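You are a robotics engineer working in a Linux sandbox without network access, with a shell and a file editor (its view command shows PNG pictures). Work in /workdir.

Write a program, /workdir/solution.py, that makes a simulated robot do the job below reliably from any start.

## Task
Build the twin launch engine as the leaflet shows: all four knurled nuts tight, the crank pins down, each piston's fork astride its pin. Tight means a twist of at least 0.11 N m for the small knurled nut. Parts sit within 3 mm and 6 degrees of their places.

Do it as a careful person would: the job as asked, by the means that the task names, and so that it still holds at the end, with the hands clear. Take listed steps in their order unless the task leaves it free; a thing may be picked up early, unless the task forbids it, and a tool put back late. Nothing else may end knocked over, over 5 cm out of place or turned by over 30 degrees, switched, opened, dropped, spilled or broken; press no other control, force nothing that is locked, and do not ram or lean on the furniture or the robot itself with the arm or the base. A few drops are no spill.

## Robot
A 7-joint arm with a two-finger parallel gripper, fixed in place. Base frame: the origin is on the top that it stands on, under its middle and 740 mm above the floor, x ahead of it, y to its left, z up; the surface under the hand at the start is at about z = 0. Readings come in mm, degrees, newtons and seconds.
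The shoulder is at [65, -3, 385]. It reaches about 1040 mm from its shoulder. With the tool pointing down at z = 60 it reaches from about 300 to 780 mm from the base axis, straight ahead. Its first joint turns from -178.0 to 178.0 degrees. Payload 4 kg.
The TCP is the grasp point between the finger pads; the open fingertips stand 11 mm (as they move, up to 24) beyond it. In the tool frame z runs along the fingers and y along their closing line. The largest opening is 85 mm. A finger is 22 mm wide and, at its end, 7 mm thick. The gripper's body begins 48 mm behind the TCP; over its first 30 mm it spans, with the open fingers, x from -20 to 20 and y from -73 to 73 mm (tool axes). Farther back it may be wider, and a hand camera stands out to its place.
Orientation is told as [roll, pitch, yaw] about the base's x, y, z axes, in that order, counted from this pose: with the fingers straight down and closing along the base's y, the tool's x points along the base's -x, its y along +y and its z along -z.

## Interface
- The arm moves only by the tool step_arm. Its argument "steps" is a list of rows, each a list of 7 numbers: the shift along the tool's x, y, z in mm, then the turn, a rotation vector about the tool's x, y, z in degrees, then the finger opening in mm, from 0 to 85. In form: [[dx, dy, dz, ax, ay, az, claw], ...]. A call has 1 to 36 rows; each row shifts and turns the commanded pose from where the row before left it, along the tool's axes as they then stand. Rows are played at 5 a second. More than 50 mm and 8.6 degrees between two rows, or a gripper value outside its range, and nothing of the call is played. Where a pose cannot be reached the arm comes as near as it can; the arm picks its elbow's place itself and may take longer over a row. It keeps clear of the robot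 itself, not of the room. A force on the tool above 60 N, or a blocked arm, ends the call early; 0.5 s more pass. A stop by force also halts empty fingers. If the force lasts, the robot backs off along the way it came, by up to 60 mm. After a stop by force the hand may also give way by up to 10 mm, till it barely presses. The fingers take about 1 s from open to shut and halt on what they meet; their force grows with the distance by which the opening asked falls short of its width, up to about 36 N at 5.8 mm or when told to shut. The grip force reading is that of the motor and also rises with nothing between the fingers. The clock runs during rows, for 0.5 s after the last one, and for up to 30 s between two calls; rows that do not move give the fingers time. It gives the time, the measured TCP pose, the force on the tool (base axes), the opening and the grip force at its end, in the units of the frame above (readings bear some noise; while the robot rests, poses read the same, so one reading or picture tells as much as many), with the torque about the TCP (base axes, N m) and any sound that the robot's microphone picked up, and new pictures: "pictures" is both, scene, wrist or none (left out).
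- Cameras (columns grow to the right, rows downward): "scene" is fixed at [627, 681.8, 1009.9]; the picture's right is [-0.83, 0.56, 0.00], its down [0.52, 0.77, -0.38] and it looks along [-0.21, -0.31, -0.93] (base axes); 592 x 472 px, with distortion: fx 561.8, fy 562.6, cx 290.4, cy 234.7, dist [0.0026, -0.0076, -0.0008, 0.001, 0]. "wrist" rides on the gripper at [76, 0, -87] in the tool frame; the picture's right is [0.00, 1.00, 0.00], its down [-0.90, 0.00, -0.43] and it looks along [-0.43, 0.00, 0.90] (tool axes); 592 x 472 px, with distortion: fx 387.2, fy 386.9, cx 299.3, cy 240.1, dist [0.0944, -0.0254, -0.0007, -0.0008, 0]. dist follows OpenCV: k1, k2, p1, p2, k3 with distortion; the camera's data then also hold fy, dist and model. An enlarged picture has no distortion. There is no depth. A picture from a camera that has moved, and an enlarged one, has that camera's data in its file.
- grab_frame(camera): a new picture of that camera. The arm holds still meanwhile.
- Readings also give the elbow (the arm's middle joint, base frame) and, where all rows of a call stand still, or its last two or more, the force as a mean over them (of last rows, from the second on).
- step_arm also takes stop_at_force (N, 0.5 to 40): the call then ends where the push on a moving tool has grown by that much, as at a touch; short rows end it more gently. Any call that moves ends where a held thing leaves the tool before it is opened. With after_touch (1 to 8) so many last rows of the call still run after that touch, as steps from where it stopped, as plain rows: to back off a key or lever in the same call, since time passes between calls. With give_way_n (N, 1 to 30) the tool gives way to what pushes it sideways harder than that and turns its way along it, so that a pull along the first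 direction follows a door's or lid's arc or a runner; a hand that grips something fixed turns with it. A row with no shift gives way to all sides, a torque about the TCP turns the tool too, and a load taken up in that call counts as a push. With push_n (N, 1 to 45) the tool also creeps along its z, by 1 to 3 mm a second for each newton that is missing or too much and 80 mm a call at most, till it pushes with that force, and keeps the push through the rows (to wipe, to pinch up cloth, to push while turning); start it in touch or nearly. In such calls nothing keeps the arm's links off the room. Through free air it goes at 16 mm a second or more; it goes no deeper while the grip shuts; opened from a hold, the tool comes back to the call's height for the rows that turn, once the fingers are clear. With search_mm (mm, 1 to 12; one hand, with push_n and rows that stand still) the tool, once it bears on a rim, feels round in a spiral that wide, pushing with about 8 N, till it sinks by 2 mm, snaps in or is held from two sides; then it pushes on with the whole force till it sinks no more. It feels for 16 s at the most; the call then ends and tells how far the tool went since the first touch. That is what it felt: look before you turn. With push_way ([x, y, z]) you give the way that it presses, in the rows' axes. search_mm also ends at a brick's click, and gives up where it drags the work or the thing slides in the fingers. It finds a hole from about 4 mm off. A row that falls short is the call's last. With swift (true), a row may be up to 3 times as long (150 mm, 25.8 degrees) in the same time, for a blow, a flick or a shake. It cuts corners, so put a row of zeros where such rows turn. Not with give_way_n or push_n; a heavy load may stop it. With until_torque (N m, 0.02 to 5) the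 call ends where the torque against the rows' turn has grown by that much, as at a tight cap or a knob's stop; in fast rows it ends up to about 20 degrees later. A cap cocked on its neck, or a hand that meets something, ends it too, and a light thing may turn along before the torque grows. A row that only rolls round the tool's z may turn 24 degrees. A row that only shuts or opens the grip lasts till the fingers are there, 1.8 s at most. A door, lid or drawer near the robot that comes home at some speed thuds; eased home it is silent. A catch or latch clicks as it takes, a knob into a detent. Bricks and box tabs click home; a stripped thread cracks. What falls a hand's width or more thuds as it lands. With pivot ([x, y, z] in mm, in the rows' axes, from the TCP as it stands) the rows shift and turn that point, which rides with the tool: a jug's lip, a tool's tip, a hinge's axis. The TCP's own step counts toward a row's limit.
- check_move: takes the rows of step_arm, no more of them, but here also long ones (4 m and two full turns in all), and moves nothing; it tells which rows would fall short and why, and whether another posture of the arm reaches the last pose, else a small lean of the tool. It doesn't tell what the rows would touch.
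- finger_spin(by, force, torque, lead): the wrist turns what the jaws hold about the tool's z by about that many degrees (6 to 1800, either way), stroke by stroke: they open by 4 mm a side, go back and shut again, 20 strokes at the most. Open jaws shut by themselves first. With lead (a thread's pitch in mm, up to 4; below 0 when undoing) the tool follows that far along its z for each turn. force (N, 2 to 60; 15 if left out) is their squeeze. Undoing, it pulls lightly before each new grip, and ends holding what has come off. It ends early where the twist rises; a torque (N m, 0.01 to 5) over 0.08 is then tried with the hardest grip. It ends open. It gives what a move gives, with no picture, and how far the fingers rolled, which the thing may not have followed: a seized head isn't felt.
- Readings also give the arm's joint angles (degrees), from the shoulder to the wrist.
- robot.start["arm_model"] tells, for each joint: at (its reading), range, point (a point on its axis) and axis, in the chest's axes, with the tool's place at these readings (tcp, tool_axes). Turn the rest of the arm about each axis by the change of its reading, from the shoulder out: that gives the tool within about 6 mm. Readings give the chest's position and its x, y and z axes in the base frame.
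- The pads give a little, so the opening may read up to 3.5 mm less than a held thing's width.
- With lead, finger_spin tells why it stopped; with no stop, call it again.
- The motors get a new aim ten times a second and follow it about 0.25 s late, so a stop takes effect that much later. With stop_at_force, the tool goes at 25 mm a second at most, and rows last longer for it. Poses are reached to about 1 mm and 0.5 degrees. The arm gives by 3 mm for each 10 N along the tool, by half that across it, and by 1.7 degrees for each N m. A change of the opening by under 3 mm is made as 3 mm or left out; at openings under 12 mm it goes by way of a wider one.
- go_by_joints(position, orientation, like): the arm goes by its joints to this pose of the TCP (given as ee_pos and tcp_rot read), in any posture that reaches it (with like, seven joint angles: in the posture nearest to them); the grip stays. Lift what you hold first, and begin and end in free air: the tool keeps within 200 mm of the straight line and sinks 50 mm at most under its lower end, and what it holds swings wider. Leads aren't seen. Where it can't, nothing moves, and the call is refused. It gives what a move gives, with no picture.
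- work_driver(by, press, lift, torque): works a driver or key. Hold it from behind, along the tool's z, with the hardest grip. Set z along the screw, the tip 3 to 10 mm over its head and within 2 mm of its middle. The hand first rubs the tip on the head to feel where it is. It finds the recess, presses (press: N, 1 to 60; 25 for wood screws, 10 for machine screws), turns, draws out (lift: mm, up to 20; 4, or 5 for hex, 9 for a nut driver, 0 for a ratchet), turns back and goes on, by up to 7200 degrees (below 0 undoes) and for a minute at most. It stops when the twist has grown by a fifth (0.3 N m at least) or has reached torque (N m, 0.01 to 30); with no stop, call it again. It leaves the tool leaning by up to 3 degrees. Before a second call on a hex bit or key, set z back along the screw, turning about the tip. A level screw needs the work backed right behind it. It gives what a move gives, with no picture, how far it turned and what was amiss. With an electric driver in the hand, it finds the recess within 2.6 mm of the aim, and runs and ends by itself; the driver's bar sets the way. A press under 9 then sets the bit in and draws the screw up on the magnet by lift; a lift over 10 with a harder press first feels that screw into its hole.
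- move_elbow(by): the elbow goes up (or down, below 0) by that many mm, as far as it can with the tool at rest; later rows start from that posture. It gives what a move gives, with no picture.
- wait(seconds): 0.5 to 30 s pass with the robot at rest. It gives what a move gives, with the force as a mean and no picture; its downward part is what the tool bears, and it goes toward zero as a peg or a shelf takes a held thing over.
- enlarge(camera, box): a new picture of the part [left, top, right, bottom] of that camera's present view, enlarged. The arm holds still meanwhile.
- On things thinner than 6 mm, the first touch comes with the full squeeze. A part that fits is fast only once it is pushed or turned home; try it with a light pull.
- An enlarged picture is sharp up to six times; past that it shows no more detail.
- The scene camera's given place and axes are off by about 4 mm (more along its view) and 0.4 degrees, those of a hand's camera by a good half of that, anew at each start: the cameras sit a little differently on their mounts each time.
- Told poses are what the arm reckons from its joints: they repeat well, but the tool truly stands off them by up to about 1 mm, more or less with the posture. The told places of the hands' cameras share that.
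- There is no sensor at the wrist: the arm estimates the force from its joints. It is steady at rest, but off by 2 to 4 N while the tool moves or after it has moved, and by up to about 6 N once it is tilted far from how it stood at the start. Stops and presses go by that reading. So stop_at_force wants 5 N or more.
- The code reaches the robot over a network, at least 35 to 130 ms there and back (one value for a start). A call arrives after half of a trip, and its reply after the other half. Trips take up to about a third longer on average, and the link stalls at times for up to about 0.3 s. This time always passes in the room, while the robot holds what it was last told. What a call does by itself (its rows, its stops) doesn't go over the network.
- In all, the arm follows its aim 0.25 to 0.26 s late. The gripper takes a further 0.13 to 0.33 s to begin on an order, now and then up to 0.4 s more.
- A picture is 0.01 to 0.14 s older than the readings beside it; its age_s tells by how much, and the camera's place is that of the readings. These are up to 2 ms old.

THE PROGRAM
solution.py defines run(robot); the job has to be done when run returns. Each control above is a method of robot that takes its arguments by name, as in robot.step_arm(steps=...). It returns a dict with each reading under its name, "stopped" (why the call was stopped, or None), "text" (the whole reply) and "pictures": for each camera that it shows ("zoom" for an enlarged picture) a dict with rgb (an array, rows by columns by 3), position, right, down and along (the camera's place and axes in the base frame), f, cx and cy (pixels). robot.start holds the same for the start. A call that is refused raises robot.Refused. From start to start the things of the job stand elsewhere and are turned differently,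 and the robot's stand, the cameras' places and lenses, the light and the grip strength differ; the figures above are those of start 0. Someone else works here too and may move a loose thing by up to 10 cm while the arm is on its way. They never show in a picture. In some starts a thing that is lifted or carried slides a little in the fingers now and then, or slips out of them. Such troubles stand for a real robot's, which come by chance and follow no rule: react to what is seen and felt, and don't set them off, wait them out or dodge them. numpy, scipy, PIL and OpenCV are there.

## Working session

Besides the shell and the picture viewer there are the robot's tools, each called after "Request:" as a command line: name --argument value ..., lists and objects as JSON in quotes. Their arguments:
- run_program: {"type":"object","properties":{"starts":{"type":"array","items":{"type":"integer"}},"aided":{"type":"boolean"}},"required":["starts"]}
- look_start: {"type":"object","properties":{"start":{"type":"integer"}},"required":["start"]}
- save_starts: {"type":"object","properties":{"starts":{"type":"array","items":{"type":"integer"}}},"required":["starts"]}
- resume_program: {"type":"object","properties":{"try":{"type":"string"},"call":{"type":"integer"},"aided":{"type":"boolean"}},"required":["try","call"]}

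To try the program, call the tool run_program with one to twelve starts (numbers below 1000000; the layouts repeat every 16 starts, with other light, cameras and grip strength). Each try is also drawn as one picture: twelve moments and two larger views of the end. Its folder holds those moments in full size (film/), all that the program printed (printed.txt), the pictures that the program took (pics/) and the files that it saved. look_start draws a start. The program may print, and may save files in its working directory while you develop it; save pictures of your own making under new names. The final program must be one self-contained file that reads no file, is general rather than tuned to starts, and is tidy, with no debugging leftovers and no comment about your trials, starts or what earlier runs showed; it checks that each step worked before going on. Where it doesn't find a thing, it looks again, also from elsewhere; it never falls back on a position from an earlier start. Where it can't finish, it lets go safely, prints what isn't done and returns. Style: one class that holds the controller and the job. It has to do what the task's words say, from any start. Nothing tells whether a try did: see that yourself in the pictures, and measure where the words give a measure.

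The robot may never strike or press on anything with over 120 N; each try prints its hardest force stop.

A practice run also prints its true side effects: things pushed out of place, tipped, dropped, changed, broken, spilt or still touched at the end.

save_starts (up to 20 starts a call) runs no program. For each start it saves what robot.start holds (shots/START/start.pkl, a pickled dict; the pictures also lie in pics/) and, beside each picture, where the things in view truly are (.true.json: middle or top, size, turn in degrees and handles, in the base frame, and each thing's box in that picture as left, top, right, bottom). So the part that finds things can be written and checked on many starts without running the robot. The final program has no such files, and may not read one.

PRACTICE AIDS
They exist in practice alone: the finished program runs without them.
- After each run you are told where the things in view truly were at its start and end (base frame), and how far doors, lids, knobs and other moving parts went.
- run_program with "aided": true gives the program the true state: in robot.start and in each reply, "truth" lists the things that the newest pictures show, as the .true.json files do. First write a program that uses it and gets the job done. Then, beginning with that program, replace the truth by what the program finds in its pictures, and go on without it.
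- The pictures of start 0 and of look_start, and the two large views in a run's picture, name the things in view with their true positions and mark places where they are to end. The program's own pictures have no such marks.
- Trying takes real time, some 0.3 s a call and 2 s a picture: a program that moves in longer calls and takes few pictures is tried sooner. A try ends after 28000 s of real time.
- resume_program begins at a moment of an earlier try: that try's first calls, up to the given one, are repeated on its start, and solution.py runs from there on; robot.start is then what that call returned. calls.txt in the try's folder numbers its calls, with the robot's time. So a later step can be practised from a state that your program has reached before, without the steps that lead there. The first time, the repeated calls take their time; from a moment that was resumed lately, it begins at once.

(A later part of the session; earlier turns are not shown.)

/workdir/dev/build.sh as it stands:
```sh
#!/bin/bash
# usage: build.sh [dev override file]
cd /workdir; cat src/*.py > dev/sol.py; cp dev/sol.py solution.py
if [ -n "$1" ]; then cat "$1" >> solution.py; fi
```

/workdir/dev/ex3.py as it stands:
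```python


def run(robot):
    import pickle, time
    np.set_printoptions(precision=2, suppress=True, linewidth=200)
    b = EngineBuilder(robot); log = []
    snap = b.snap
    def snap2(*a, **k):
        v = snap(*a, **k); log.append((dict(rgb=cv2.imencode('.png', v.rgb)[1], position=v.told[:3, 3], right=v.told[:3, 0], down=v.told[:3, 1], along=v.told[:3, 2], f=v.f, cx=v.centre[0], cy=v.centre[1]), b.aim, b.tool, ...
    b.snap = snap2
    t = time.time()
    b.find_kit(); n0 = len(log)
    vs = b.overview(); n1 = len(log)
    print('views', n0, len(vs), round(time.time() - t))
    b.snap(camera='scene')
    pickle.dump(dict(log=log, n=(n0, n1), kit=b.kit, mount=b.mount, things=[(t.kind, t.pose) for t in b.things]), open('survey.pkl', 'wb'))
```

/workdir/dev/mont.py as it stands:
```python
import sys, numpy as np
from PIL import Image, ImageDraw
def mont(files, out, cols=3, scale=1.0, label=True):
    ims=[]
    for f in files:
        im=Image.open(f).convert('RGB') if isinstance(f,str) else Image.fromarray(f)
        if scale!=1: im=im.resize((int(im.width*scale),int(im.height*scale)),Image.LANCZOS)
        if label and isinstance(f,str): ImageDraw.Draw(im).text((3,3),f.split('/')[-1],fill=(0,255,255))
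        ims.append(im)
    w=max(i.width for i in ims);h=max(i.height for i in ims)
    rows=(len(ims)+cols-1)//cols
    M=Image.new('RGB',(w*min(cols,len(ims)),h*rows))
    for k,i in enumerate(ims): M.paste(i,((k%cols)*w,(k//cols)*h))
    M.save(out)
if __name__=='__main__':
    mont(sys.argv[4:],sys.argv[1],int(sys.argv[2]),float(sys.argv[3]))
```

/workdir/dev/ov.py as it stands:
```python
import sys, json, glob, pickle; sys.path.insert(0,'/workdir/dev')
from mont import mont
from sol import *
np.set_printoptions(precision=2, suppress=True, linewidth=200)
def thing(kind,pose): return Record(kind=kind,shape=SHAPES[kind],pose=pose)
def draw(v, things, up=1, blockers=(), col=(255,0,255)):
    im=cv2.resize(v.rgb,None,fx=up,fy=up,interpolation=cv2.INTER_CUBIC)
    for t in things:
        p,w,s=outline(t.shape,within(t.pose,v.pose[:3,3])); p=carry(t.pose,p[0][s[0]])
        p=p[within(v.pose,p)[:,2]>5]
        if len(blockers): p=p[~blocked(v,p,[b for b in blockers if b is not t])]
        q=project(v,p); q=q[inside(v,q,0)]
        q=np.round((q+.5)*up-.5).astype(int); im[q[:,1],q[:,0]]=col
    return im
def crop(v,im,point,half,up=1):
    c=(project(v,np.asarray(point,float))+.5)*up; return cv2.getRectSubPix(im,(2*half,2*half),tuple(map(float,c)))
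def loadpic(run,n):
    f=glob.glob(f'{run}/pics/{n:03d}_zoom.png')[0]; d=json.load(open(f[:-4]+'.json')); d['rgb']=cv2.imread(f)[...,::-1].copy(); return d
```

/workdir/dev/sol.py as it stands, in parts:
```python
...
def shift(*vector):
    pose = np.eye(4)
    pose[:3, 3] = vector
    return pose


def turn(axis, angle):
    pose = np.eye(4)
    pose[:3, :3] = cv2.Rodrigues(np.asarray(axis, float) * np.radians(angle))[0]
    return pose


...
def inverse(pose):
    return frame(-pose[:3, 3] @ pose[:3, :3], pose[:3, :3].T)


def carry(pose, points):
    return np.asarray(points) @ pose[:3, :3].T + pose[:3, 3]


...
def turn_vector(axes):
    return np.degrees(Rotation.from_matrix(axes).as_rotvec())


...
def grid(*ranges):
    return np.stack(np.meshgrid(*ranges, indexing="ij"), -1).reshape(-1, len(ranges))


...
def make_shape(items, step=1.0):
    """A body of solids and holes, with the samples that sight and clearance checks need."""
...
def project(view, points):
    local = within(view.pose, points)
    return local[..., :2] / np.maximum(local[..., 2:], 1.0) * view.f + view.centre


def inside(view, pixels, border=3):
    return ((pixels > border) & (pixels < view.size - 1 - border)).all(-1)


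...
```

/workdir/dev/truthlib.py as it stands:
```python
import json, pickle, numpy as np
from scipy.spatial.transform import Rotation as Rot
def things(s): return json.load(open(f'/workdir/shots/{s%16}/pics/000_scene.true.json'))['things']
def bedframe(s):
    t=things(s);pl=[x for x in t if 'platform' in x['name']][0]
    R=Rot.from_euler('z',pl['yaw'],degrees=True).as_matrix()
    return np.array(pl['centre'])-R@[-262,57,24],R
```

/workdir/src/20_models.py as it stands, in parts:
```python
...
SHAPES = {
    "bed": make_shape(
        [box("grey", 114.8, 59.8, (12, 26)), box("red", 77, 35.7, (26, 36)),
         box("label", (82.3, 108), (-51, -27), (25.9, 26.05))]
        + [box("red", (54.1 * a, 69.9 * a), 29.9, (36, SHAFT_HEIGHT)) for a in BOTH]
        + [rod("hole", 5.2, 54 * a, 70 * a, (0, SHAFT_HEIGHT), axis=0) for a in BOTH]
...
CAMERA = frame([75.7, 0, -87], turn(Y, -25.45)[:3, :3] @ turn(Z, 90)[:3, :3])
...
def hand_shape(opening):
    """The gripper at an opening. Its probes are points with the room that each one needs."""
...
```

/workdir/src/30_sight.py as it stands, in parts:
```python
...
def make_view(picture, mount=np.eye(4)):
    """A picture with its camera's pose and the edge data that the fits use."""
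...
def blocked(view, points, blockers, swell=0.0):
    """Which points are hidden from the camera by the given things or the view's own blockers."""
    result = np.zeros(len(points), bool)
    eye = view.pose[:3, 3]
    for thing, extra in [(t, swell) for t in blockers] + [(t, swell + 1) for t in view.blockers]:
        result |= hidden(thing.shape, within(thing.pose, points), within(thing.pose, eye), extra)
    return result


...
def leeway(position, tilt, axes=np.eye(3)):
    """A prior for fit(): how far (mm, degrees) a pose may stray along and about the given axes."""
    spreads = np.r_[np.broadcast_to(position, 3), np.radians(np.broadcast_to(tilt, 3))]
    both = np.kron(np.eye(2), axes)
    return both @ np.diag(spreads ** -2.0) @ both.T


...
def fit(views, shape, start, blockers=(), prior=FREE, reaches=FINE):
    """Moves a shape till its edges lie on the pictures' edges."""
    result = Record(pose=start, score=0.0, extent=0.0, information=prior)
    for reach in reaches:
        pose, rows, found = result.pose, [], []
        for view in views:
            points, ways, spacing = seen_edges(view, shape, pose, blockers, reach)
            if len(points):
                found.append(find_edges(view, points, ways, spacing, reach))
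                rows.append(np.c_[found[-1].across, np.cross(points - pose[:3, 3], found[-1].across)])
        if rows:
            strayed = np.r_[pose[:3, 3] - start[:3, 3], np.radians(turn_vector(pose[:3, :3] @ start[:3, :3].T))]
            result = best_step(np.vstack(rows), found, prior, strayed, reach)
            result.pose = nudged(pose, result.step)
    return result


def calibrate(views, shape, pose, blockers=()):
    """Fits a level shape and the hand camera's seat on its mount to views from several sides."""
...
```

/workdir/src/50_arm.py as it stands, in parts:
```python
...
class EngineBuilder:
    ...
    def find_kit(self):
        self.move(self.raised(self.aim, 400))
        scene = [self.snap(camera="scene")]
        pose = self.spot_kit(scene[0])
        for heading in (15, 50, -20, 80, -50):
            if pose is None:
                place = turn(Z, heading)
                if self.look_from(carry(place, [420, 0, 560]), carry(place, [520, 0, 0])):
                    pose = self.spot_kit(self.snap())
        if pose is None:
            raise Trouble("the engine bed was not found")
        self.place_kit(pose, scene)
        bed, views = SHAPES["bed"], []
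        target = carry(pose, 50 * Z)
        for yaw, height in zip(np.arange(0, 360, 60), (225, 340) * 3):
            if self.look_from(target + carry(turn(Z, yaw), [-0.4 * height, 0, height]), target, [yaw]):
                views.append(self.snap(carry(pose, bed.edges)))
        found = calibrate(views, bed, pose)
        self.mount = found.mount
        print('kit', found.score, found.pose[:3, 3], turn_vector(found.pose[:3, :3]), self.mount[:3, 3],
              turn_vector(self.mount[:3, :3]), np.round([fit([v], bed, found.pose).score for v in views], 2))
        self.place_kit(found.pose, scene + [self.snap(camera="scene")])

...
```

```bash
cd /workdir; python - <<'EOF'
s=open('src/50_arm.py').read()
s=s.replace("""        found = calibrate(views, bed, pose)
""","""        level = leeway((10, 10, 0.01), (0.01, 0.01, 2))
        starts = [shift(x, y, -pose[2, 3]) @ pose for x, y in grid([-6, 0, 6], [-6, 0, 6])]
        starts = sorted((fit(views, bed, start, prior=level, reaches=(6, 5)) for start in starts), key=lambda f: -f.score)
        found = max((calibrate(views, bed, start.pose) for start in starts[:3]), key=lambda f: f.score)
""")
s=s.replace("""        self.mount = found.mount
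""","""        self.mount = found.mount
        for view in views:
            view.pose = view.told @ self.mount
""")
open('src/50_arm.py','w').write(s)
s=open('src/30_sight.py').read()
s=s.replace("""    for view in views:
        view.pose = view.told @ result.mount
    return result""","""    return result""")
open('src/30_sight.py','w').write(s)
EOF
dev/build.sh dev/ex3.py
cat > dev/surv.py <<'EOF'
from dims import *
from truthlib import *
import time
def load(s):
    f=sorted(glob.glob(f'/workdir/runs/*_start{s}/survey.pkl'))[-1]; d=pickle.load(open(f,'rb'))
    vs=[]
    for e in d['log']:
        e[0]['rgb']=cv2.imdecode(e[0]['rgb'],1); scene=e[0]['position'][2]>650 and abs(e[0]['position'][2]-e[2][2,3]-80)>120
        v=make_view(e[0],np.eye(4) if scene else d['mount']); v.scene=scene; v.joints=e[3]
        if not scene: v.blockers=[Record(kind='hand',shape=hand_shape(85),pose=v.told@inverse(CAMERA))]
        vs.append(v)
    n0,n1=d['n']
    return Record(near=[v for v in vs[:n0] if not v.scene],far=vs[n0:n1],scene=[v for v in vs if v.scene],kit=d['kit'],mount=d['mount'],things=[thing(k,p) for k,p in d['things']])
EOF
cat > /tmp/v.py <<'EOF'
import sys; sys.path.insert(0,'/workdir/dev')
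from surv import *
for s in (7,12):
    d=load(s); views=d.near; bed=SHAPES['bed']; pose=shift(3,-5,0)@d.kit
    for v in views: v.pose=v.told
    t=time.time()
    level = leeway((10, 10, 0.01), (0.01, 0.01, 2))
    starts = [shift(x, y, -pose[2, 3]) @ pose for x, y in grid([-6, 0, 6], [-6, 0, 6])]
    starts = sorted((fit(views, bed, start, prior=level, reaches=(6, 5)) for start in starts), key=lambda f: -f.score)
    print([(round(f.score,2),f.pose[:2,3].round(1)) for f in starts][:9:2])
    for st in starts[:3]:
        f=calibrate(views,bed,st.pose); print(f.score,f.pose[:3,3],f.mount[:3,3],turn_vector(f.mount[:3,:3]),bedframe(s)[0])
    print(time.time()-t)
EOF
python /tmp/v.py
```

```text
[(np.float64(0.29), array([452.9,  -3.7])), (np.float64(0.29), array([453.4,  -3.7])), (np.float64(0.29), array([453.4,  -3.9])), (np.float64(0.27), array([453.2,  -3.8])), (np.float64(0.17), array([460.4, -11.1]))]
0.44334668047784076 [454.89  -3.57  -1.23] [-1.47  0.13 -0.38] [-0.11  0.11 -0.81] [456.04  -3.43   0.  ]
0.44309615052395623 [454.89  -3.59  -1.17] [-1.45  0.25 -0.44] [-0.1   0.11 -0.81] [456.04  -3.43   0.  ]
0.4431630497873171 [454.9   -3.57  -1.15] [-1.48  0.26 -0.46] [-0.1   0.11 -0.81] [456.04  -3.43   0.  ]
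6.850222826004028
[(np.float64(0.35), array([454.9,  -3.4])), (np.float64(0.35), array([455. ,  -3.3])), (np.float64(0.34), array([455. ,  -3.6])), (np.float64(0.34), array([455.1,  -3.7])), (np.float64(0.2), array([465.9, -14.3]))]
0.4851137797685867 [455.07  -2.85  -0.05] [ 0.44 -1.43 -5.6 ] [-0.05 -0.05 -0.06] [456.04  -3.43   0.  ]
0.48448422073777725 [455.09  -2.86  -0.05] [ 0.43 -1.46 -5.58] [-0.06 -0.05 -0.05] [456.04  -3.43   0.  ]
0.48556113583761795 [455.05  -2.87  -0.05] [ 0.45 -1.44 -5.59] [-0.05 -0.05 -0.07] [456.04  -3.43   0.  ]
5.115226745605469
```

```bash
cd /workdir; cat > /tmp/v.py <<'EOF'
import sys; sys.path.insert(0,'/workdir/dev')
from surv import *
whole = make_shape(SHAPES["bed"].solids+SHAPES["bed"].holes + SHAPES["board"].solids , 1.5)
for s in (7,12):
    d=load(s); bed=SHAPES['bed']; print(len(d.near),[v.joints.round(0) for v in d.near])
    fb=[v for v in d.far if inside(v,project(v,carry(d.kit,bed.edges))).mean()>0.4]
    for name,views,sh in (('near',d.near,bed),('all',d.near+fb,bed),('allw',d.near+d.far,whole)):
      for yaw in (-0.7,0,0.7):
        pose=shift(0,0,-d.kit[2,3])@d.kit@turn(Z,yaw); t=time.time()
        f=calibrate(views,sh,pose); print(name,len(views),f.score.round(3),f.pose[:3,3],turn_vector(f.pose[:3,:3])[2].round(2),f.mount[:3,3],turn_vector(f.mount[:3,:3]),round(time.time()-t,1))
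EOF
python /tmp/v.py
```

```text
8 [array([  18.,   30.,   51.,   77.,  -23.,   84., -148.]), array([  52.,   16.,   66.,  124.,  -19.,   51., -155.]), array([-20.,   7.,   1., 102.,  -0.,  71., -99.]), array([-10.,  26.,   0.,  98.,  -0.,  56., -49.]), array([-0., 31.,  0., 67.,  0., 82.,  0.]), array([ 8., 26., -2., 98.,  1., 56., 50.]), array([ 16.,   6.,  -4., 103.,   0.,  71., 101.]), array([ 16.,   6.,  -4., 103.,   0.,  71., 101.])]
near 8 0.444 [454.92  -3.56  -1.13] 135.72 [-1.46  0.27 -0.5 ] [-0.1   0.11 -0.82] 1.5
near 8 0.444 [454.92  -3.55  -1.12] 135.72 [-1.47  0.28 -0.5 ] [-0.1   0.11 -0.82] 1.5
near 8 0.444 [454.92  -3.56  -1.15] 135.72 [-1.48  0.24 -0.45] [-0.1   0.11 -0.82] 1.2
all 16 0.461 [454.86  -3.64  -0.79] 135.54 [-0.82  1.32 -1.47] [-0.02  0.   -0.63] 3.4
all 16 0.461 [454.87  -3.64  -0.8 ] 135.54 [-0.83  1.3  -1.47] [-0.02  0.   -0.63] 4.0
all 16 0.461 [454.86  -3.63  -0.8 ] 135.54 [-0.83  1.3  -1.47] [-0.02  0.   -0.63] 4.5
allw 28 0.538 [455.02  -3.43  -0.85] 135.29 [-0.88  0.49 -0.59] [-0.11 -0.01 -0.39] 8.4
allw 28 0.537 [455.02  -3.43  -0.85] 135.29 [-0.88  0.49 -0.59] [-0.11 -0.01 -0.39] 8.5
allw 28 0.538 [455.02  -3.43  -0.85] 135.29 [-0.88  0.49 -0.59] [-0.11 -0.01 -0.39] 9.0
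6 [array([-48.,  21., -62., 121.,  24.,  52., 153.]), array([ -22.,    7.,   -4.,  101.,    1.,   72., -101.]), array([-10.,  27.,  -0.,  97.,   0.,  57., -51.]), array([-0., 32., -1., 66.,  1., 82., -1.]), array([ 9., 27., -2., 97.,  1., 57., 49.]), array([ 17.,   7.,  -3., 101.,   0.,  72.,  99.])]
near 6 0.485 [455.05  -2.86  -0.1 ] 135.09 [ 0.53 -1.47 -5.54] [-0.06 -0.06 -0.04] 1.1
near 6 0.485 [455.06  -2.86  -0.1 ] 135.11 [ 0.48 -1.48 -5.54] [-0.06 -0.06 -0.06] 1.0
near 6 0.485 [455.06  -2.86  -0.1 ] 135.13 [ 0.41 -1.48 -5.54] [-0.06 -0.05 -0.07] 1.2
all 14 0.472 [455.17  -2.75  -0.27] 134.83 [ 1.79 -1.08 -5.75] [-0.02 -0.21  0.19] 3.8
all 14 0.472 [455.17  -2.75  -0.27] 134.84 [ 1.79 -1.06 -5.75] [-0.02 -0.21  0.19] 3.4
all 14 0.472 [455.17  -2.75  -0.27] 134.84 [ 1.79 -1.06 -5.75] [-0.02 -0.21  0.19] 3.1
allw 26 0.549 [455.22  -3.14  -0.78] 135.0 [ 0.96 -2.02 -4.37] [-0.12 -0.1   0.03] 7.5
allw 26 0.556 [455.15  -3.29  -0.87] 135.08 [ 0.67 -2.06 -4.41] [-0.11 -0.07 -0.04] 8.1
allw 26 0.556 [455.15  -3.28  -0.87] 135.08 [ 0.68 -2.08 -4.4 ] [-0.11 -0.07 -0.04] 7.3
```

```bash
cd /workdir; sed -i 's/scene=e\[0\]\[.position.\]\[2\]>650.*$/scene=len(vs) in (0,d["n"][0]-1,len(d["log"])-1)/' dev/surv.py; grep -n "scene=" dev/surv.py | head -2
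```

```text
8:        e[0]['rgb']=cv2.imdecode(e[0]['rgb'],1); scene=len(vs) in (0,d["n"][0]-1,len(d["log"])-1)
9:        v=make_view(e[0],np.eye(4) if scene else d['mount']); v.scene=scene; v.joints=e[3]
```

Request:
run_program --starts '[0,1,2,3,4,5,6,8,9,11,14,15]'

```text
start 0: the program ran to its end; ended at 83 s after 64 calls; force stops 0; side effects: none; picture: runs/009_start0/film.png
truly, at the start (base frame, mm): bright twin crank middle [479.0, 423.0, 21.0], turned 45.0 degrees; brass bearing keep middle [592.0, 268.0, 18.0], turned -103.0 degrees; brass bearing keep middle [601.0, 404.0, 18.0], turned -122.0 degrees; maroon disc wheel middle [261.0, 356.0, 48.0], turned 127.0 degrees; turned pillar middle [628.0, 363.0, 61.0], turned -180.0 degrees; turned pillar middle [628.0, 313.0, 61.0], turned -180.0 degrees; turned pillar middle [581.0, 363.0, 61.0], turned -180.0 degrees; turned pillar middle [581.0, 313.0, 61.0], turned -180.0 degrees; maroon cylinder platform middle [687.0, 213.0, 24.0], turned -180.0 degrees; lagged cylinder middle [170.0, 339.0, 38.0], turned -140.0 degrees; fork-ended piston middle [230.0, 220.0, 87.0], turned -180.0 degrees; brass gland head middle [184.0, 173.0, 23.0], turned 175.0 degrees; lagged cylinder middle [91.0, 264.0, 38.0], turned 24.0 degrees; fork-ended piston middle [140.0, 220.0, 87.0], turned 180.0 degrees; brass gland head middle [74.0, 443.0, 23.0], turned 71.0 degrees; small knurled nut middle [789.0, 394.0, 18.0], turned 6.0 degrees
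truly, at the end (base frame, mm): bright twin crank middle [479.0, 423.0, 21.0], turned 45.0 degrees; brass bearing keep middle [592.0, 268.0, 18.0], turned -103.0 degrees; brass bearing keep middle [601.0, 404.0, 18.0], turned -122.0 degrees; maroon disc wheel middle [261.0, 356.0, 48.0], turned 127.0 degrees; turned pillar middle [628.0, 363.0, 61.0], turned -180.0 degrees; turned pillar middle [628.0, 313.0, 61.0], turned -180.0 degrees; turned pillar middle [581.0, 363.0, 61.0], turned -180.0 degrees; turned pillar middle [581.0, 313.0, 61.0], turned -180.0 degrees; maroon cylinder platform middle [687.0, 213.0, 24.0], turned -180.0 degrees; lagged cylinder middle [170.0, 339.0, 38.0], turned -140.0 degrees; fork-ended piston middle [230.0, 220.0, 87.0], turned -180.0 degrees; brass gland head middle [184.0, 173.0, 23.0], turned 175.0 degrees; lagged cylinder middle [91.0, 264.0, 38.0], turned 24.0 degrees; fork-ended piston middle [140.0, 220.0, 87.0], turned 180.0 degrees; brass gland head middle [74.0, 443.0, 23.0], turned 71.0 degrees; small knurled nut middle [789.0, 394.0, 18.0], turned 6.0 degrees
spot [0.49 0.49 0.49 0.49 0.2  0.2  0.12 0.13] [424.06 270.32   2.11]
kit 0.4687547429843197 [425.04 270.58   0.  ] [  0.1   -0.13 179.81] [-0.8  -1.27 -3.66] [-0.02  0.15  0.12] [0.5  0.45 0.44 0.51 0.46 0.5 ]
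views 8 20 110

start 1: the program ran to its end; ended at 79 s after 46 calls; force stops 0; side effects: none; picture: runs/009_start1/film.png
truly, at the start (base frame, mm): bright twin crank middle [560.0, 326.0, 30.0], turned 90.0 degrees; brass bearing keep middle [532.0, 8.0, 18.0], turned -175.0 degrees; brass bearing keep middle [495.0, 60.0, 18.0], turned 90.0 degrees; maroon disc wheel middle [606.0, 416.0, 48.0], turned -162.0 degrees; turned pillar middle [513.0, 122.0, 61.0], turned 90.0 degrees; turned pillar middle [463.0, 122.0, 61.0], turned 90.0 degrees; turned pillar middle [513.0, 169.0, 61.0], turned 90.0 degrees; turned pillar middle [463.0, 169.0, 61.0], turned 90.0 degrees; maroon cylinder platform middle [363.0, 63.0, 24.0], turned 90.0 degrees; lagged cylinder middle [555.0, 568.0, 38.0], turned 90.0 degrees; fork-ended piston middle [370.0, 520.0, 87.0], turned 90.0 degrees; brass gland head middle [450.0, 534.0, 23.0], turned 71.0 degrees; lagged cylinder middle [364.0, 658.0, 38.0], turned -149.0 degrees; fork-ended piston middle [370.0, 610.0, 87.0], turned 90.0 degrees; brass gland head middle [533.0, 707.0, 13.0], turned 56.0 degrees; small knurled nut middle [590.0, 208.0, 18.0], turned 87.0 degrees
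truly, at the end (base frame, mm): bright twin crank middle [560.0, 326.0, 30.0], turned 90.0 degrees; brass bearing keep middle [532.0, 8.0, 18.0], turned -175.0 degrees; brass bearing keep middle [495.0, 60.0, 18.0], turned 90.0 degrees; maroon disc wheel middle [606.0, 416.0, 48.0], turned -162.0 degrees; turned pillar middle [513.0, 122.0, 61.0], turned 90.0 degrees; turned pillar middle [463.0, 122.0, 61.0], turned 90.0 degrees; turned pillar middle [513.0, 169.0, 61.0], turned 90.0 degrees; turned pillar middle [463.0, 169.0, 61.0], turned 90.0 degrees; maroon cylinder platform middle [363.0, 63.0, 24.0], turned 90.0 degrees; lagged cylinder middle [555.0, 568.0, 38.0], turned 90.0 degrees; fork-ended piston middle [370.0, 520.0, 87.0], turned 90.0 degrees; brass gland head middle [450.0, 534.0, 23.0], turned 71.0 degrees; lagged cylinder middle [364.0, 658.0, 38.0], turned -149.0 degrees; fork-ended piston middle [370.0, 610.0, 87.0], turned 90.0 degrees; brass gland head middle [533.0, 707.0, 13.0], turned 56.0 degrees; small knurled nut middle [590.0, 208.0, 18.0], turned 87.0 degrees
spot [0.5  0.5  0.5  0.5  0.1  0.11 0.1  0.19] [415.95 322.53  11.58]
kit 0.45892368877937856 [420.58 325.44  -0.15] [ 0.09 -0.01 90.09] [ 0.06  0.61 -2.12] [ 0.04 -0.15 -0.12] [0.44 0.49 0.46 0.48 0.48 0.46]
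views 8 20 102

start 2: the program ran to its end; ended at 82 s after 46 calls; force stops 0; side effects: none; picture: runs/009_start2/film.png
truly, at the start (base frame, mm): bright twin crank middle [560.0, 326.0, 30.0], turned 90.0 degrees; brass bearing keep middle [428.0, 151.0, 18.0], turned -167.0 degrees; brass bearing keep middle [440.0, 70.0, 18.0], turned -24.0 degrees; maroon disc wheel middle [395.0, 563.0, 48.0], turned -109.0 degrees; turned pillar middle [513.0, 122.0, 61.0], turned 90.0 degrees; turned pillar middle [463.0, 122.0, 61.0], turned 90.0 degrees; turned pillar middle [513.0, 169.0, 61.0], turned 90.0 degrees; turned pillar middle [463.0, 169.0, 61.0], turned 90.0 degrees; maroon cylinder platform middle [363.0, 63.0, 24.0], turned 90.0 degrees; lagged cylinder middle [586.0, 556.0, 38.0], turned 0.0 degrees; fork-ended piston middle [370.0, 520.0, 87.0], turned 90.0 degrees; brass gland head middle [317.0, 480.0, 23.0], turned 39.0 degrees; lagged cylinder middle [516.0, 668.0, 38.0], turned -141.0 degrees; fork-ended piston middle [370.0, 610.0, 87.0], turned 90.0 degrees; brass gland head middle [438.0, 666.0, 23.0], turned -6.0 degrees; small knurled nut middle [332.0, -25.0, 18.0], turned -53.0 degrees
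truly, at the end (base frame, mm): bright twin crank middle [560.0, 326.0, 30.0], turned 90.0 degrees; brass bearing keep middle [428.0, 151.0, 18.0], turned -167.0 degrees; brass bearing keep middle [440.0, 70.0, 18.0], turned -24.0 degrees; maroon disc wheel middle [395.0, 563.0, 48.0], turned -109.0 degrees; turned pillar middle [513.0, 122.0, 61.0], turned 90.0 degrees; turned pillar middle [463.0, 122.0, 61.0], turned 90.0 degrees; turned pillar middle [513.0, 169.0, 61.0], turned 90.0 degrees; turned pillar middle [463.0, 169.0, 61.0], turned 90.0 degrees; maroon cylinder platform middle [363.0, 63.0, 24.0], turned 90.0 degrees; lagged cylinder middle [586.0, 556.0, 38.0], turned 0.0 degrees; fork-ended piston middle [370.0, 520.0, 87.0], turned 90.0 degrees; brass gland head middle [317.0, 480.0, 23.0], turned 39.0 degrees; lagged cylinder middle [516.0, 668.0, 38.0], turned -141.0 degrees; fork-ended piston middle [370.0, 610.0, 87.0], turned 90.0 degrees; brass gland head middle [438.0, 666.0, 23.0], turned -6.0 degrees; small knurled nut middle [332.0, -25.0, 18.0], turned -53.0 degrees
spot [0.52 0.52 0.52 0.52 0.21 0.21 0.15 0.15] [412.95 322.41   4.27]
kit 0.45966147112517586 [420.16 325.36  -0.11] [-0.01  0.03 89.82] [ 0.15  1.8  -0.56] [-0.18  0.26  0.04] [0.43 0.5  0.48 0.5  0.47 0.44]
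views 8 20 102

start 3: the program ran to its end; ended at 94 s after 46 calls; force stops 0; side effects: none; picture: runs/009_start3/film.png
truly, at the start (base frame, mm): bright twin crank middle [590.0, 132.0, 30.0], turned 135.0 degrees; brass bearing keep middle [804.0, -145.0, 18.0], turned 113.0 degrees; brass bearing keep middle [745.0, -244.0, 16.0], turned -126.0 degrees; maroon disc wheel middle [456.0, 205.0, 48.0], turned -134.0 degrees; turned pillar middle [701.0, -46.0, 61.0], turned 135.0 degrees; turned pillar middle [665.0, -81.0, 61.0], turned 135.0 degrees; turned pillar middle [668.0, -12.0, 61.0], turned 135.0 degrees; turned pillar middle [632.0, -48.0, 61.0], turned 135.0 degrees; maroon cylinder platform middle [636.0, -193.0, 24.0], turned 135.0 degrees; lagged cylinder middle [359.0, -4.0, 38.0], turned -59.0 degrees; fork-ended piston middle [318.0, 134.0, 87.0], turned 135.0 degrees; brass gland head middle [495.0, 275.0, 23.0], turned 147.0 degrees; lagged cylinder middle [375.0, 342.0, 38.0], turned -83.0 degrees; fork-ended piston middle [254.0, 198.0, 87.0], turned 135.0 degrees; brass gland head middle [234.0, 289.0, 23.0], turned 112.0 degrees; small knurled nut middle [695.0, -269.0, 18.0], turned -179.0 degrees
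truly, at the end (base frame, mm): bright twin crank middle [590.0, 132.0, 30.0], turned 135.0 degrees; brass bearing keep middle [804.0, -145.0, 18.0], turned 113.0 degrees; brass bearing keep middle [745.0, -244.0, 16.0], turned -126.0 degrees; maroon disc wheel middle [456.0, 205.0, 48.0], turned -134.0 degrees; turned pillar middle [701.0, -46.0, 61.0], turned 135.0 degrees; turned pillar middle [665.0, -81.0, 61.0], turned 135.0 degrees; turned pillar middle [668.0, -12.0, 61.0], turned 135.0 degrees; turned pillar middle [632.0, -48.0, 61.0], turned 135.0 degrees; maroon cylinder platform middle [636.0, -193.0, 24.0], turned 135.0 degrees; lagged cylinder middle [359.0, -4.0, 38.0], turned -59.0 degrees; fork-ended piston middle [318.0, 134.0, 87.0], turned 135.0 degrees; brass gland head middle [495.0, 275.0, 23.0], turned 147.0 degrees; lagged cylinder middle [375.0, 342.0, 38.0], turned -83.0 degrees; fork-ended piston middle [254.0, 198.0, 87.0], turned 135.0 degrees; brass gland head middle [234.0, 289.0, 23.0], turned 112.0 degrees; small knurled nut middle [695.0, -269.0, 18.0], turned -179.0 degrees
spot [0.52 0.52 0.52 0.52 0.19 0.2  0.15 0.14] [483.04  20.81   6.59]
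kit 0.42352570772637643 [492.35  31.18   0.14] [  0.02  -0.01 134.97] [-1.4  -2.21 -2.37] [-0.15  0.18  0.03] [0.45 0.45 0.47 0.39 0.42 0.45]
views 8 20 108

start 4: the program ran to its end; ended at 81 s after 46 calls; force stops 0; side effects: none; picture: runs/009_start4/film.png
truly, at the start (base frame, mm): bright twin crank middle [660.0, 61.0, 30.0], turned 135.0 degrees; brass bearing keep middle [883.0, -195.0, 18.0], turned -18.0 degrees; brass bearing keep middle [832.0, -324.0, 8.0], turned -41.0 degrees; maroon disc wheel middle [466.0, 131.0, 48.0], turned 147.0 degrees; turned pillar middle [771.0, -116.0, 61.0], turned 135.0 degrees; turned pillar middle [736.0, -152.0, 61.0], turned 135.0 degrees; turned pillar middle [738.0, -83.0, 61.0], turned 135.0 degrees; turned pillar middle [703.0, -119.0, 61.0], turned 135.0 degrees; maroon cylinder platform middle [707.0, -264.0, 24.0], turned 135.0 degrees; lagged cylinder middle [565.0, 216.0, 38.0], turned -135.0 degrees; fork-ended piston middle [389.0, 64.0, 87.0], turned 135.0 degrees; brass gland head middle [449.0, -85.0, 23.0], turned -55.0 degrees; lagged cylinder middle [406.0, 288.0, 38.0], turned -91.0 degrees; fork-ended piston middle [325.0, 127.0, 87.0], turned 135.0 degrees; brass gland head middle [288.0, 181.0, 23.0], turned 46.0 degrees; small knurled nut middle [760.0, -211.0, 18.0], turned 7.0 degrees
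truly, at the end (base frame, mm): bright twin crank middle [660.0, 61.0, 30.0], turned 135.0 degrees; brass bearing keep middle [883.0, -195.0, 18.0], turned -18.0 degrees; brass bearing keep middle [832.0, -324.0, 8.0], turned -41.0 degrees; maroon disc wheel middle [466.0, 131.0, 48.0], turned 147.0 degrees; turned pillar middle [771.0, -116.0, 61.0], turned 135.0 degrees; turned pillar middle [736.0, -152.0, 61.0], turned 135.0 degrees; turned pillar middle [738.0, -83.0, 61.0], turned 135.0 degrees; turned pillar middle [703.0, -119.0, 61.0], turned 135.0 degrees; maroon cylinder platform middle [707.0, -264.0, 24.0], turned 135.0 degrees; lagged cylinder middle [565.0, 216.0, 38.0], turned -135.0 degrees; fork-ended piston middle [389.0, 64.0, 87.0], turned 135.0 degrees; brass gland head middle [449.0, -85.0, 23.0], turned -55.0 degrees; lagged cylinder middle [406.0, 288.0, 38.0], turned -91.0 degrees; fork-ended piston middle [325.0, 127.0, 87.0], turned 135.0 degrees; brass gland head middle [288.0, 181.0, 23.0], turned 46.0 degrees; small knurled nut middle [760.0, -211.0, 18.0], turned 7.0 degrees
spot [0.53 0.54 0.53 0.53 0.24 0.23 0.23 0.14] [551.89 -41.33   6.74]
kit 0.45777711943313715 [561.61 -38.9   -0.22] [  0.13  -0.03 135.04] [-1.18 -1.12 -7.1 ] [-0.27 -0.01  0.06] [0.43 0.45 0.49 0.44 0.49 0.49]
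views 8 20 105

start 5: the program ran to its end; ended at 89 s after 58 calls; force stops 0; side effects: none; picture: runs/009_start5/film.png
truly, at the start (base frame, mm): bright twin crank middle [374.0, 560.0, 30.0], turned -180.0 degrees; brass bearing keep middle [736.0, 507.0, 18.0], turned 171.0 degrees; brass bearing keep middle [532.0, 409.0, 18.0], turned -172.0 degrees; maroon disc wheel middle [207.0, 496.0, 48.0], turned -10.0 degrees; turned pillar middle [578.0, 513.0, 61.0], turned 180.0 degrees; turned pillar middle [578.0, 463.0, 61.0], turned 180.0 degrees; turned pillar middle [531.0, 513.0, 61.0], turned -180.0 degrees; turned pillar middle [531.0, 463.0, 61.0], turned 180.0 degrees; maroon cylinder platform middle [637.0, 363.0, 24.0], turned -180.0 degrees; lagged cylinder middle [182.0, 257.0, 19.0], turned 0.0 degrees; fork-ended piston middle [180.0, 370.0, 87.0], turned -180.0 degrees; brass gland head middle [253.0, 323.0, 23.0], turned 3.0 degrees; lagged cylinder middle [33.0, 417.0, 38.0], turned -115.0 degrees; fork-ended piston middle [90.0, 370.0, 87.0], turned -180.0 degrees; brass gland head middle [52.0, 622.0, 13.0], turned 175.0 degrees; small knurled nut middle [688.0, 622.0, 6.0], turned 103.0 degrees
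truly, at the end (base frame, mm): bright twin crank middle [374.0, 560.0, 30.0], turned -180.0 degrees; brass bearing keep middle [736.0, 507.0, 18.0], turned 171.0 degrees; brass bearing keep middle [532.0, 409.0, 18.0], turned -172.0 degrees; maroon disc wheel middle [207.0, 496.0, 48.0], turned -10.0 degrees; turned pillar middle [578.0, 513.0, 61.0], turned 180.0 degrees; turned pillar middle [578.0, 463.0, 61.0], turned 180.0 degrees; turned pillar middle [531.0, 513.0, 61.0], turned -180.0 degrees; turned pillar middle [531.0, 463.0, 61.0], turned 180.0 degrees; maroon cylinder platform middle [637.0, 363.0, 24.0], turned -180.0 degrees; lagged cylinder middle [182.0, 257.0, 19.0], turned 0.0 degrees; fork-ended piston middle [180.0, 370.0, 87.0], turned -180.0 degrees; brass gland head middle [253.0, 323.0, 23.0], turned 3.0 degrees; lagged cylinder middle [33.0, 417.0, 38.0], turned -115.0 degrees; fork-ended piston middle [90.0, 370.0, 87.0], turned -180.0 degrees; brass gland head middle [52.0, 622.0, 13.0], turned 175.0 degrees; small knurled nut middle [688.0, 622.0, 6.0], turned 103.0 degrees
spot [0.5  0.5  0.5  0.5  0.15 0.15 0.15 0.11] [379.88 422.01   1.54]
kit 0.4551304884533689 [375.58 419.99  -0.12] [  -0.07    0.06 -179.98] [-0.71  1.54 -0.62] [-0.18  0.   -0.04] [0.51 0.45 0.44 0.48 0.44 0.47]
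views 8 20 105

start 6: the program ran to its end; ended at 72 s after 46 calls; force stops 0; side effects: none; picture: runs/009_start6/film.png
truly, at the start (base frame, mm): bright twin crank middle [590.0, 61.0, 30.0], turned 135.0 degrees; brass bearing keep middle [782.0, -236.0, 18.0], turned -68.0 degrees; brass bearing keep middle [715.0, -329.0, 18.0], turned 96.0 degrees; maroon disc wheel middle [372.0, -70.0, 48.0], turned 171.0 degrees; turned pillar middle [701.0, -116.0, 61.0], turned 135.0 degrees; turned pillar middle [665.0, -152.0, 61.0], turned 135.0 degrees; turned pillar middle [668.0, -83.0, 61.0], turned 135.0 degrees; turned pillar middle [632.0, -119.0, 61.0], turned 135.0 degrees; maroon cylinder platform middle [637.0, -264.0, 24.0], turned 135.0 degrees; lagged cylinder middle [450.0, 226.0, 38.0], turned 148.0 degrees; fork-ended piston middle [318.0, 64.0, 87.0], turned 135.0 degrees; brass gland head middle [369.0, 126.0, 23.0], turned 82.0 degrees; lagged cylinder middle [262.0, 331.0, 18.0], turned 47.0 degrees; fork-ended piston middle [255.0, 127.0, 87.0], turned 135.0 degrees; brass gland head middle [238.0, 194.0, 23.0], turned -134.0 degrees; small knurled nut middle [716.0, -247.0, 18.0], turned -64.0 degrees
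truly, at the end (base frame, mm): bright twin crank middle [590.0, 61.0, 30.0], turned 135.0 degrees; brass bearing keep middle [782.0, -236.0, 18.0], turned -68.0 degrees; brass bearing keep middle [715.0, -329.0, 18.0], turned 96.0 degrees; maroon disc wheel middle [372.0, -70.0, 48.0], turned 171.0 degrees; turned pillar middle [701.0, -116.0, 61.0], turned 135.0 degrees; turned pillar middle [665.0, -152.0, 61.0], turned 135.0 degrees; turned pillar middle [668.0, -83.0, 61.0], turned 135.0 degrees; turned pillar middle [632.0, -119.0, 61.0], turned 135.0 degrees; maroon cylinder platform middle [637.0, -264.0, 24.0], turned 135.0 degrees; lagged cylinder middle [450.0, 226.0, 38.0], turned 148.0 degrees; fork-ended piston middle [318.0, 64.0, 87.0], turned 135.0 degrees; brass gland head middle [369.0, 126.0, 23.0], turned 82.0 degrees; lagged cylinder middle [262.0, 331.0, 18.0], turned 47.0 degrees; fork-ended piston middle [255.0, 127.0, 87.0], turned 135.0 degrees; brass gland head middle [238.0, 194.0, 23.0], turned -134.0 degrees; small knurled nut middle [716.0, -247.0, 18.0], turned -64.0 degrees
spot [0.52 0.52 0.52 0.52 0.25 0.25 0.25 0.24 0.21 0.15 0.15 0.21] [497.29 -32.6   -4.14]
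kit 0.4082041152370493 [490.79 -38.9    0.11] [ -0.08  -0.02 135.14] [-1.47 -1.47  0.99] [-0.1  -0.13 -0.03] [0.4  0.43 0.46 0.38 0.42 0.43]
views 8 20 108

start 8: the program ran to its end; ended at 72 s after 46 calls; force stops 0; side effects: none; picture: runs/009_start8/film.png
truly, at the start (base frame, mm): bright twin crank middle [559.0, -5.0, 21.0], turned 101.0 degrees; brass bearing keep middle [678.0, -281.0, 18.0], turned 18.0 degrees; brass bearing keep middle [755.0, -212.0, 18.0], turned 100.0 degrees; maroon disc wheel middle [388.0, -138.0, 48.0], turned 157.0 degrees; turned pillar middle [665.0, -152.0, 61.0], turned 135.0 degrees; turned pillar middle [630.0, -187.0, 61.0], turned 135.0 degrees; turned pillar middle [632.0, -119.0, 61.0], turned 135.0 degrees; turned pillar middle [597.0, -154.0, 61.0], turned 135.0 degrees; maroon cylinder platform middle [601.0, -300.0, 24.0], turned 135.0 degrees; lagged cylinder middle [244.0, -22.0, 38.0], turned -112.0 degrees; fork-ended piston middle [283.0, 28.0, 87.0], turned 135.0 degrees; brass gland head middle [339.0, 46.0, 23.0], turned 75.0 degrees; lagged cylinder middle [355.0, 202.0, 38.0], turned 20.0 degrees; fork-ended piston middle [219.0, 92.0, 87.0], turned 135.0 degrees; brass gland head middle [264.0, 273.0, 16.0], turned 39.0 degrees; small knurled nut middle [729.0, -87.0, 18.0], turned -28.0 degrees
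truly, at the end (base frame, mm): bright twin crank middle [559.0, -5.0, 21.0], turned 101.0 degrees; brass bearing keep middle [678.0, -281.0, 18.0], turned 18.0 degrees; brass bearing keep middle [755.0, -212.0, 18.0], turned 100.0 degrees; maroon disc wheel middle [388.0, -138.0, 48.0], turned 157.0 degrees; turned pillar middle [665.0, -152.0, 61.0], turned 135.0 degrees; turned pillar middle [630.0, -187.0, 61.0], turned 135.0 degrees; turned pillar middle [632.0, -119.0, 61.0], turned 135.0 degrees; turned pillar middle [597.0, -154.0, 61.0], turned 135.0 degrees; maroon cylinder platform middle [601.0, -300.0, 24.0], turned 135.0 degrees; lagged cylinder middle [244.0, -22.0, 38.0], turned -112.0 degrees; fork-ended piston middle [283.0, 28.0, 87.0], turned 135.0 degrees; brass gland head middle [339.0, 46.0, 23.0], turned 75.0 degrees; lagged cylinder middle [355.0, 202.0, 38.0], turned 20.0 degrees; fork-ended piston middle [219.0, 92.0, 87.0], turned 135.0 degrees; brass gland head middle [264.0, 273.0, 16.0], turned 39.0 degrees; small knurled nut middle [729.0, -87.0, 18.0], turned -28.0 degrees
spot [0.57 0.57 0.57 0.57 0.25 0.25 0.13 0.25] [461.26 -81.33   0.55]
kit 0.39672677080068824 [455.06 -73.74   0.13] [ -0.04   0.05 134.88] [ 0.15 -1.4   3.45] [-0.17  0.25  0.13] [0.39 0.42 0.42 0.41 0.4  0.41]
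views 8 20 105

start 9: the program ran to its end; ended at 88 s after 64 calls; force stops 0; side effects: none; picture: runs/009_start9/film.png
truly, at the start (base frame, mm): bright twin crank middle [485.0, -165.0, 30.0], turned 45.0 degrees; brass bearing keep middle [209.0, -350.0, 18.0], turned 45.0 degrees; brass bearing keep middle [191.0, -389.0, 18.0], turned -142.0 degrees; maroon disc wheel middle [558.0, 19.0, 48.0], turned 0.0 degrees; turned pillar middle [308.0, -276.0, 61.0], turned 45.0 degrees; turned pillar middle [272.0, -241.0, 61.0], turned 45.0 degrees; turned pillar middle [341.0, -243.0, 61.0], turned 45.0 degrees; turned pillar middle [306.0, -208.0, 61.0], turned 45.0 degrees; maroon cylinder platform middle [160.0, -212.0, 24.0], turned 45.0 degrees; lagged cylinder middle [470.0, -117.0, 38.0], turned 145.0 degrees; fork-ended piston middle [488.0, 106.0, 87.0], turned 45.0 degrees; brass gland head middle [714.0, -25.0, 15.0], turned 136.0 degrees; lagged cylinder middle [711.0, 201.0, 18.0], turned 135.0 degrees; fork-ended piston middle [552.0, 170.0, 87.0], turned 45.0 degrees; brass gland head middle [779.0, 41.0, 16.0], turned 25.0 degrees; small knurled nut middle [260.0, -433.0, 18.0], turned 31.0 degrees
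truly, at the end (base frame, mm): bright twin crank middle [485.0, -165.0, 30.0], turned 45.0 degrees; brass bearing keep middle [209.0, -350.0, 18.0], turned 45.0 degrees; brass bearing keep middle [191.0, -389.0, 18.0], turned -142.0 degrees; maroon disc wheel middle [558.0, 19.0, 48.0], turned 0.0 degrees; turned pillar middle [308.0, -276.0, 61.0], turned 45.0 degrees; turned pillar middle [272.0, -241.0, 61.0], turned 45.0 degrees; turned pillar middle [341.0, -243.0, 61.0], turned 45.0 degrees; turned pillar middle [306.0, -208.0, 61.0], turned 45.0 degrees; maroon cylinder platform middle [160.0, -212.0, 24.0], turned 45.0 degrees; lagged cylinder middle [470.0, -117.0, 38.0], turned 145.0 degrees; fork-ended piston middle [488.0, 106.0, 87.0], turned 45.0 degrees; brass gland head middle [714.0, -25.0, 15.0], turned 136.0 degrees; lagged cylinder middle [711.0, 201.0, 18.0], turned 135.0 degrees; fork-ended piston middle [552.0, 170.0, 87.0], turned 45.0 degrees; brass gland head middle [779.0, 41.0, 16.0], turned 25.0 degrees; small knurled nut middle [260.0, -433.0, 18.0], turned 31.0 degrees
spot [0.47 0.47 0.47 0.47 0.2  0.12 0.11 0.2 ] [377.94 -62.45  -5.38]
kit 0.48223117153021156 [384.45 -67.57  -0.18] [ 0.02  0.04 44.98] [-0.4  -2.46 -8.89] [-0.13  0.12  0.03] [0.46 0.51 0.47 0.54 0.49 0.46]
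views 8 20 111

start 11: the program ran to its end; ended at 87 s after 64 calls; force stops 0; side effects: none; picture: runs/009_start11/film.png
truly, at the start (base frame, mm): bright twin crank middle [376.0, 349.0, 21.0], turned 179.0 degrees; brass bearing keep middle [803.0, 392.0, 15.0], turned -147.0 degrees; brass bearing keep middle [731.0, 302.0, 18.0], turned 105.0 degrees; maroon disc wheel middle [329.0, 408.0, 48.0], turned -93.0 degrees; turned pillar middle [628.0, 363.0, 61.0], turned -180.0 degrees; turned pillar middle [628.0, 313.0, 61.0], turned -180.0 degrees; turned pillar middle [581.0, 363.0, 61.0], turned -180.0 degrees; turned pillar middle [581.0, 313.0, 61.0], turned -180.0 degrees; maroon cylinder platform middle [687.0, 213.0, 24.0], turned -180.0 degrees; lagged cylinder middle [187.0, 257.0, 38.0], turned -82.0 degrees; fork-ended piston middle [230.0, 220.0, 87.0], turned -180.0 degrees; brass gland head middle [174.0, 396.0, 23.0], turned -138.0 degrees; lagged cylinder middle [66.0, 254.0, 38.0], turned -11.0 degrees; fork-ended piston middle [140.0, 220.0, 87.0], turned -180.0 degrees; brass gland head middle [139.0, 474.0, 13.0], turned 12.0 degrees; small knurled nut middle [740.0, 441.0, 18.0], turned 165.0 degrees
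truly, at the end (base frame, mm): bright twin crank middle [376.0, 349.0, 21.0], turned 179.0 degrees; brass bearing keep middle [803.0, 392.0, 15.0], turned -147.0 degrees; brass bearing keep middle [731.0, 302.0, 18.0], turned 105.0 degrees; maroon disc wheel middle [329.0, 408.0, 48.0], turned -93.0 degrees; turned pillar middle [628.0, 363.0, 61.0], turned -180.0 degrees; turned pillar middle [628.0, 313.0, 61.0], turned -180.0 degrees; turned pillar middle [581.0, 363.0, 61.0], turned -180.0 degrees; turned pillar middle [581.0, 313.0, 61.0], turned -180.0 degrees; maroon cylinder platform middle [687.0, 213.0, 24.0], turned -180.0 degrees; lagged cylinder middle [187.0, 257.0, 38.0], turned -82.0 degrees; fork-ended piston middle [230.0, 220.0, 87.0], turned -180.0 degrees; brass gland head middle [174.0, 396.0, 23.0], turned -138.0 degrees; lagged cylinder middle [66.0, 254.0, 38.0], turned -11.0 degrees; fork-ended piston middle [140.0, 220.0, 87.0], turned -180.0 degrees; brass gland head middle [139.0, 474.0, 13.0], turned 12.0 degrees; small knurled nut middle [740.0, 441.0, 18.0], turned 165.0 degrees
spot [0.55 0.55 0.55 0.28 0.15 0.24 0.15 0.15] [427.65 276.15   0.13]
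kit 0.4739727118936059 [424.56 270.02  -0.  ] [  0.06  -0.09 179.86] [ 0.39 -1.37 -3.16] [0.25 0.09 0.06] [0.53 0.44 0.43 0.52 0.47 0.51]
views 8 20 111

start 14: the program ran to its end; ended at 83 s after 46 calls; force stops 0; side effects: none; picture: runs/009_start14/film.png
truly, at the start (base frame, mm): bright twin crank middle [578.0, 112.0, 21.0], turned -47.0 degrees; brass bearing keep middle [774.0, -215.0, 18.0], turned 135.0 degrees; brass bearing keep middle [676.0, -203.0, 18.0], turned -49.0 degrees; maroon disc wheel middle [350.0, 40.0, 48.0], turned -33.0 degrees; turned pillar middle [701.0, -116.0, 61.0], turned 135.0 degrees; turned pillar middle [665.0, -152.0, 61.0], turned 135.0 degrees; turned pillar middle [668.0, -83.0, 61.0], turned 135.0 degrees; turned pillar middle [632.0, -119.0, 61.0], turned 135.0 degrees; maroon cylinder platform middle [637.0, -264.0, 24.0], turned 135.0 degrees; lagged cylinder middle [340.0, 178.0, 38.0], turned -146.0 degrees; fork-ended piston middle [318.0, 64.0, 87.0], turned 135.0 degrees; brass gland head middle [395.0, 121.0, 23.0], turned 71.0 degrees; lagged cylinder middle [365.0, 265.0, 38.0], turned 120.0 degrees; fork-ended piston middle [255.0, 127.0, 87.0], turned 135.0 degrees; brass gland head middle [392.0, 348.0, 13.0], turned -62.0 degrees; small knurled nut middle [669.0, -39.0, 18.0], turned 112.0 degrees
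truly, at the end (base frame, mm): bright twin crank middle [578.0, 112.0, 21.0], turned -47.0 degrees; brass bearing keep middle [774.0, -215.0, 18.0], turned 135.0 degrees; brass bearing keep middle [676.0, -203.0, 18.0], turned -49.0 degrees; maroon disc wheel middle [350.0, 40.0, 48.0], turned -33.0 degrees; turned pillar middle [701.0, -116.0, 61.0], turned 135.0 degrees; turned pillar middle [665.0, -152.0, 61.0], turned 135.0 degrees; turned pillar middle [668.0, -83.0, 61.0], turned 135.0 degrees; turned pillar middle [632.0, -119.0, 61.0], turned 135.0 degrees; maroon cylinder platform middle [637.0, -264.0, 24.0], turned 135.0 degrees; lagged cylinder middle [340.0, 178.0, 38.0], turned -146.0 degrees; fork-ended piston middle [318.0, 64.0, 87.0], turned 135.0 degrees; brass gland head middle [395.0, 121.0, 23.0], turned 71.0 degrees; lagged cylinder middle [365.0, 265.0, 38.0], turned 120.0 degrees; fork-ended piston middle [255.0, 127.0, 87.0], turned 135.0 degrees; brass gland head middle [392.0, 348.0, 13.0], turned -62.0 degrees; small knurled nut middle [669.0, -39.0, 18.0], turned 112.0 degrees
spot [0.58 0.58 0.58 0.58 0.24 0.24 0.1  0.11] [497.89 -41.7   -5.92]
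kit 0.4403558407576106 [491.11 -37.97  -0.13] [ -0.04  -0.   135.06] [-1.55  1.23 -2.67] [-0.15  0.09  0.08] [0.42 0.44 0.49 0.43 0.47 0.46]
views 8 20 101

start 15: the program ran to its end; ended at 73 s after 46 calls; force stops 0; side effects: none; picture: runs/009_start15/film.png
truly, at the start (base frame, mm): bright twin crank middle [504.0, 68.0, 21.0], turned -38.0 degrees; brass bearing keep middle [653.0, -182.0, 18.0], turned -107.0 degrees; brass bearing keep middle [842.0, -147.0, 16.0], turned -127.0 degrees; maroon disc wheel middle [288.0, 45.0, 48.0], turned 125.0 degrees; turned pillar middle [665.0, -81.0, 61.0], turned 135.0 degrees; turned pillar middle [630.0, -116.0, 61.0], turned 135.0 degrees; turned pillar middle [632.0, -48.0, 61.0], turned 135.0 degrees; turned pillar middle [597.0, -83.0, 61.0], turned 135.0 degrees; maroon cylinder platform middle [601.0, -229.0, 24.0], turned 135.0 degrees; lagged cylinder middle [399.0, 286.0, 38.0], turned -109.0 degrees; fork-ended piston middle [283.0, 99.0, 87.0], turned 135.0 degrees; brass gland head middle [309.0, 139.0, 23.0], turned -43.0 degrees; lagged cylinder middle [229.0, 284.0, 38.0], turned 163.0 degrees; fork-ended piston middle [219.0, 163.0, 87.0], turned 135.0 degrees; brass gland head middle [268.0, 214.0, 23.0], turned -140.0 degrees; small knurled nut middle [692.0, -234.0, 18.0], turned -2.0 degrees
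truly, at the end (base frame, mm): bright twin crank middle [504.0, 68.0, 21.0], turned -38.0 degrees; brass bearing keep middle [653.0, -182.0, 18.0], turned -107.0 degrees; brass bearing keep middle [842.0, -147.0, 16.0], turned -127.0 degrees; maroon disc wheel middle [288.0, 45.0, 48.0], turned 125.0 degrees; turned pillar middle [665.0, -81.0, 61.0], turned 135.0 degrees; turned pillar middle [630.0, -116.0, 61.0], turned 135.0 degrees; turned pillar middle [632.0, -48.0, 61.0], turned 135.0 degrees; turned pillar middle [597.0, -83.0, 61.0], turned 135.0 degrees; maroon cylinder platform middle [601.0, -229.0, 24.0], turned 135.0 degrees; lagged cylinder middle [399.0, 286.0, 38.0], turned -109.0 degrees; fork-ended piston middle [283.0, 99.0, 87.0], turned 135.0 degrees; brass gland head middle [309.0, 139.0, 23.0], turned -43.0 degrees; lagged cylinder middle [229.0, 284.0, 38.0], turned 163.0 degrees; fork-ended piston middle [219.0, 163.0, 87.0], turned 135.0 degrees; brass gland head middle [268.0, 214.0, 23.0], turned -140.0 degrees; small knurled nut middle [692.0, -234.0, 18.0], turned -2.0 degrees
spot [0.55 0.55 0.55 0.55 0.12 0.12 0.13 0.1 ] [462.55  -5.04   5.05]
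kit 0.466336987667776 [456.12  -3.78  -0.06] [ -0.07  -0.04 134.94] [ 1.04 -0.12 -3.17] [ 0.11  0.05 -0.03] [0.47 0.46 0.49 0.5  0.47 0.48]
views 8 20 100
```

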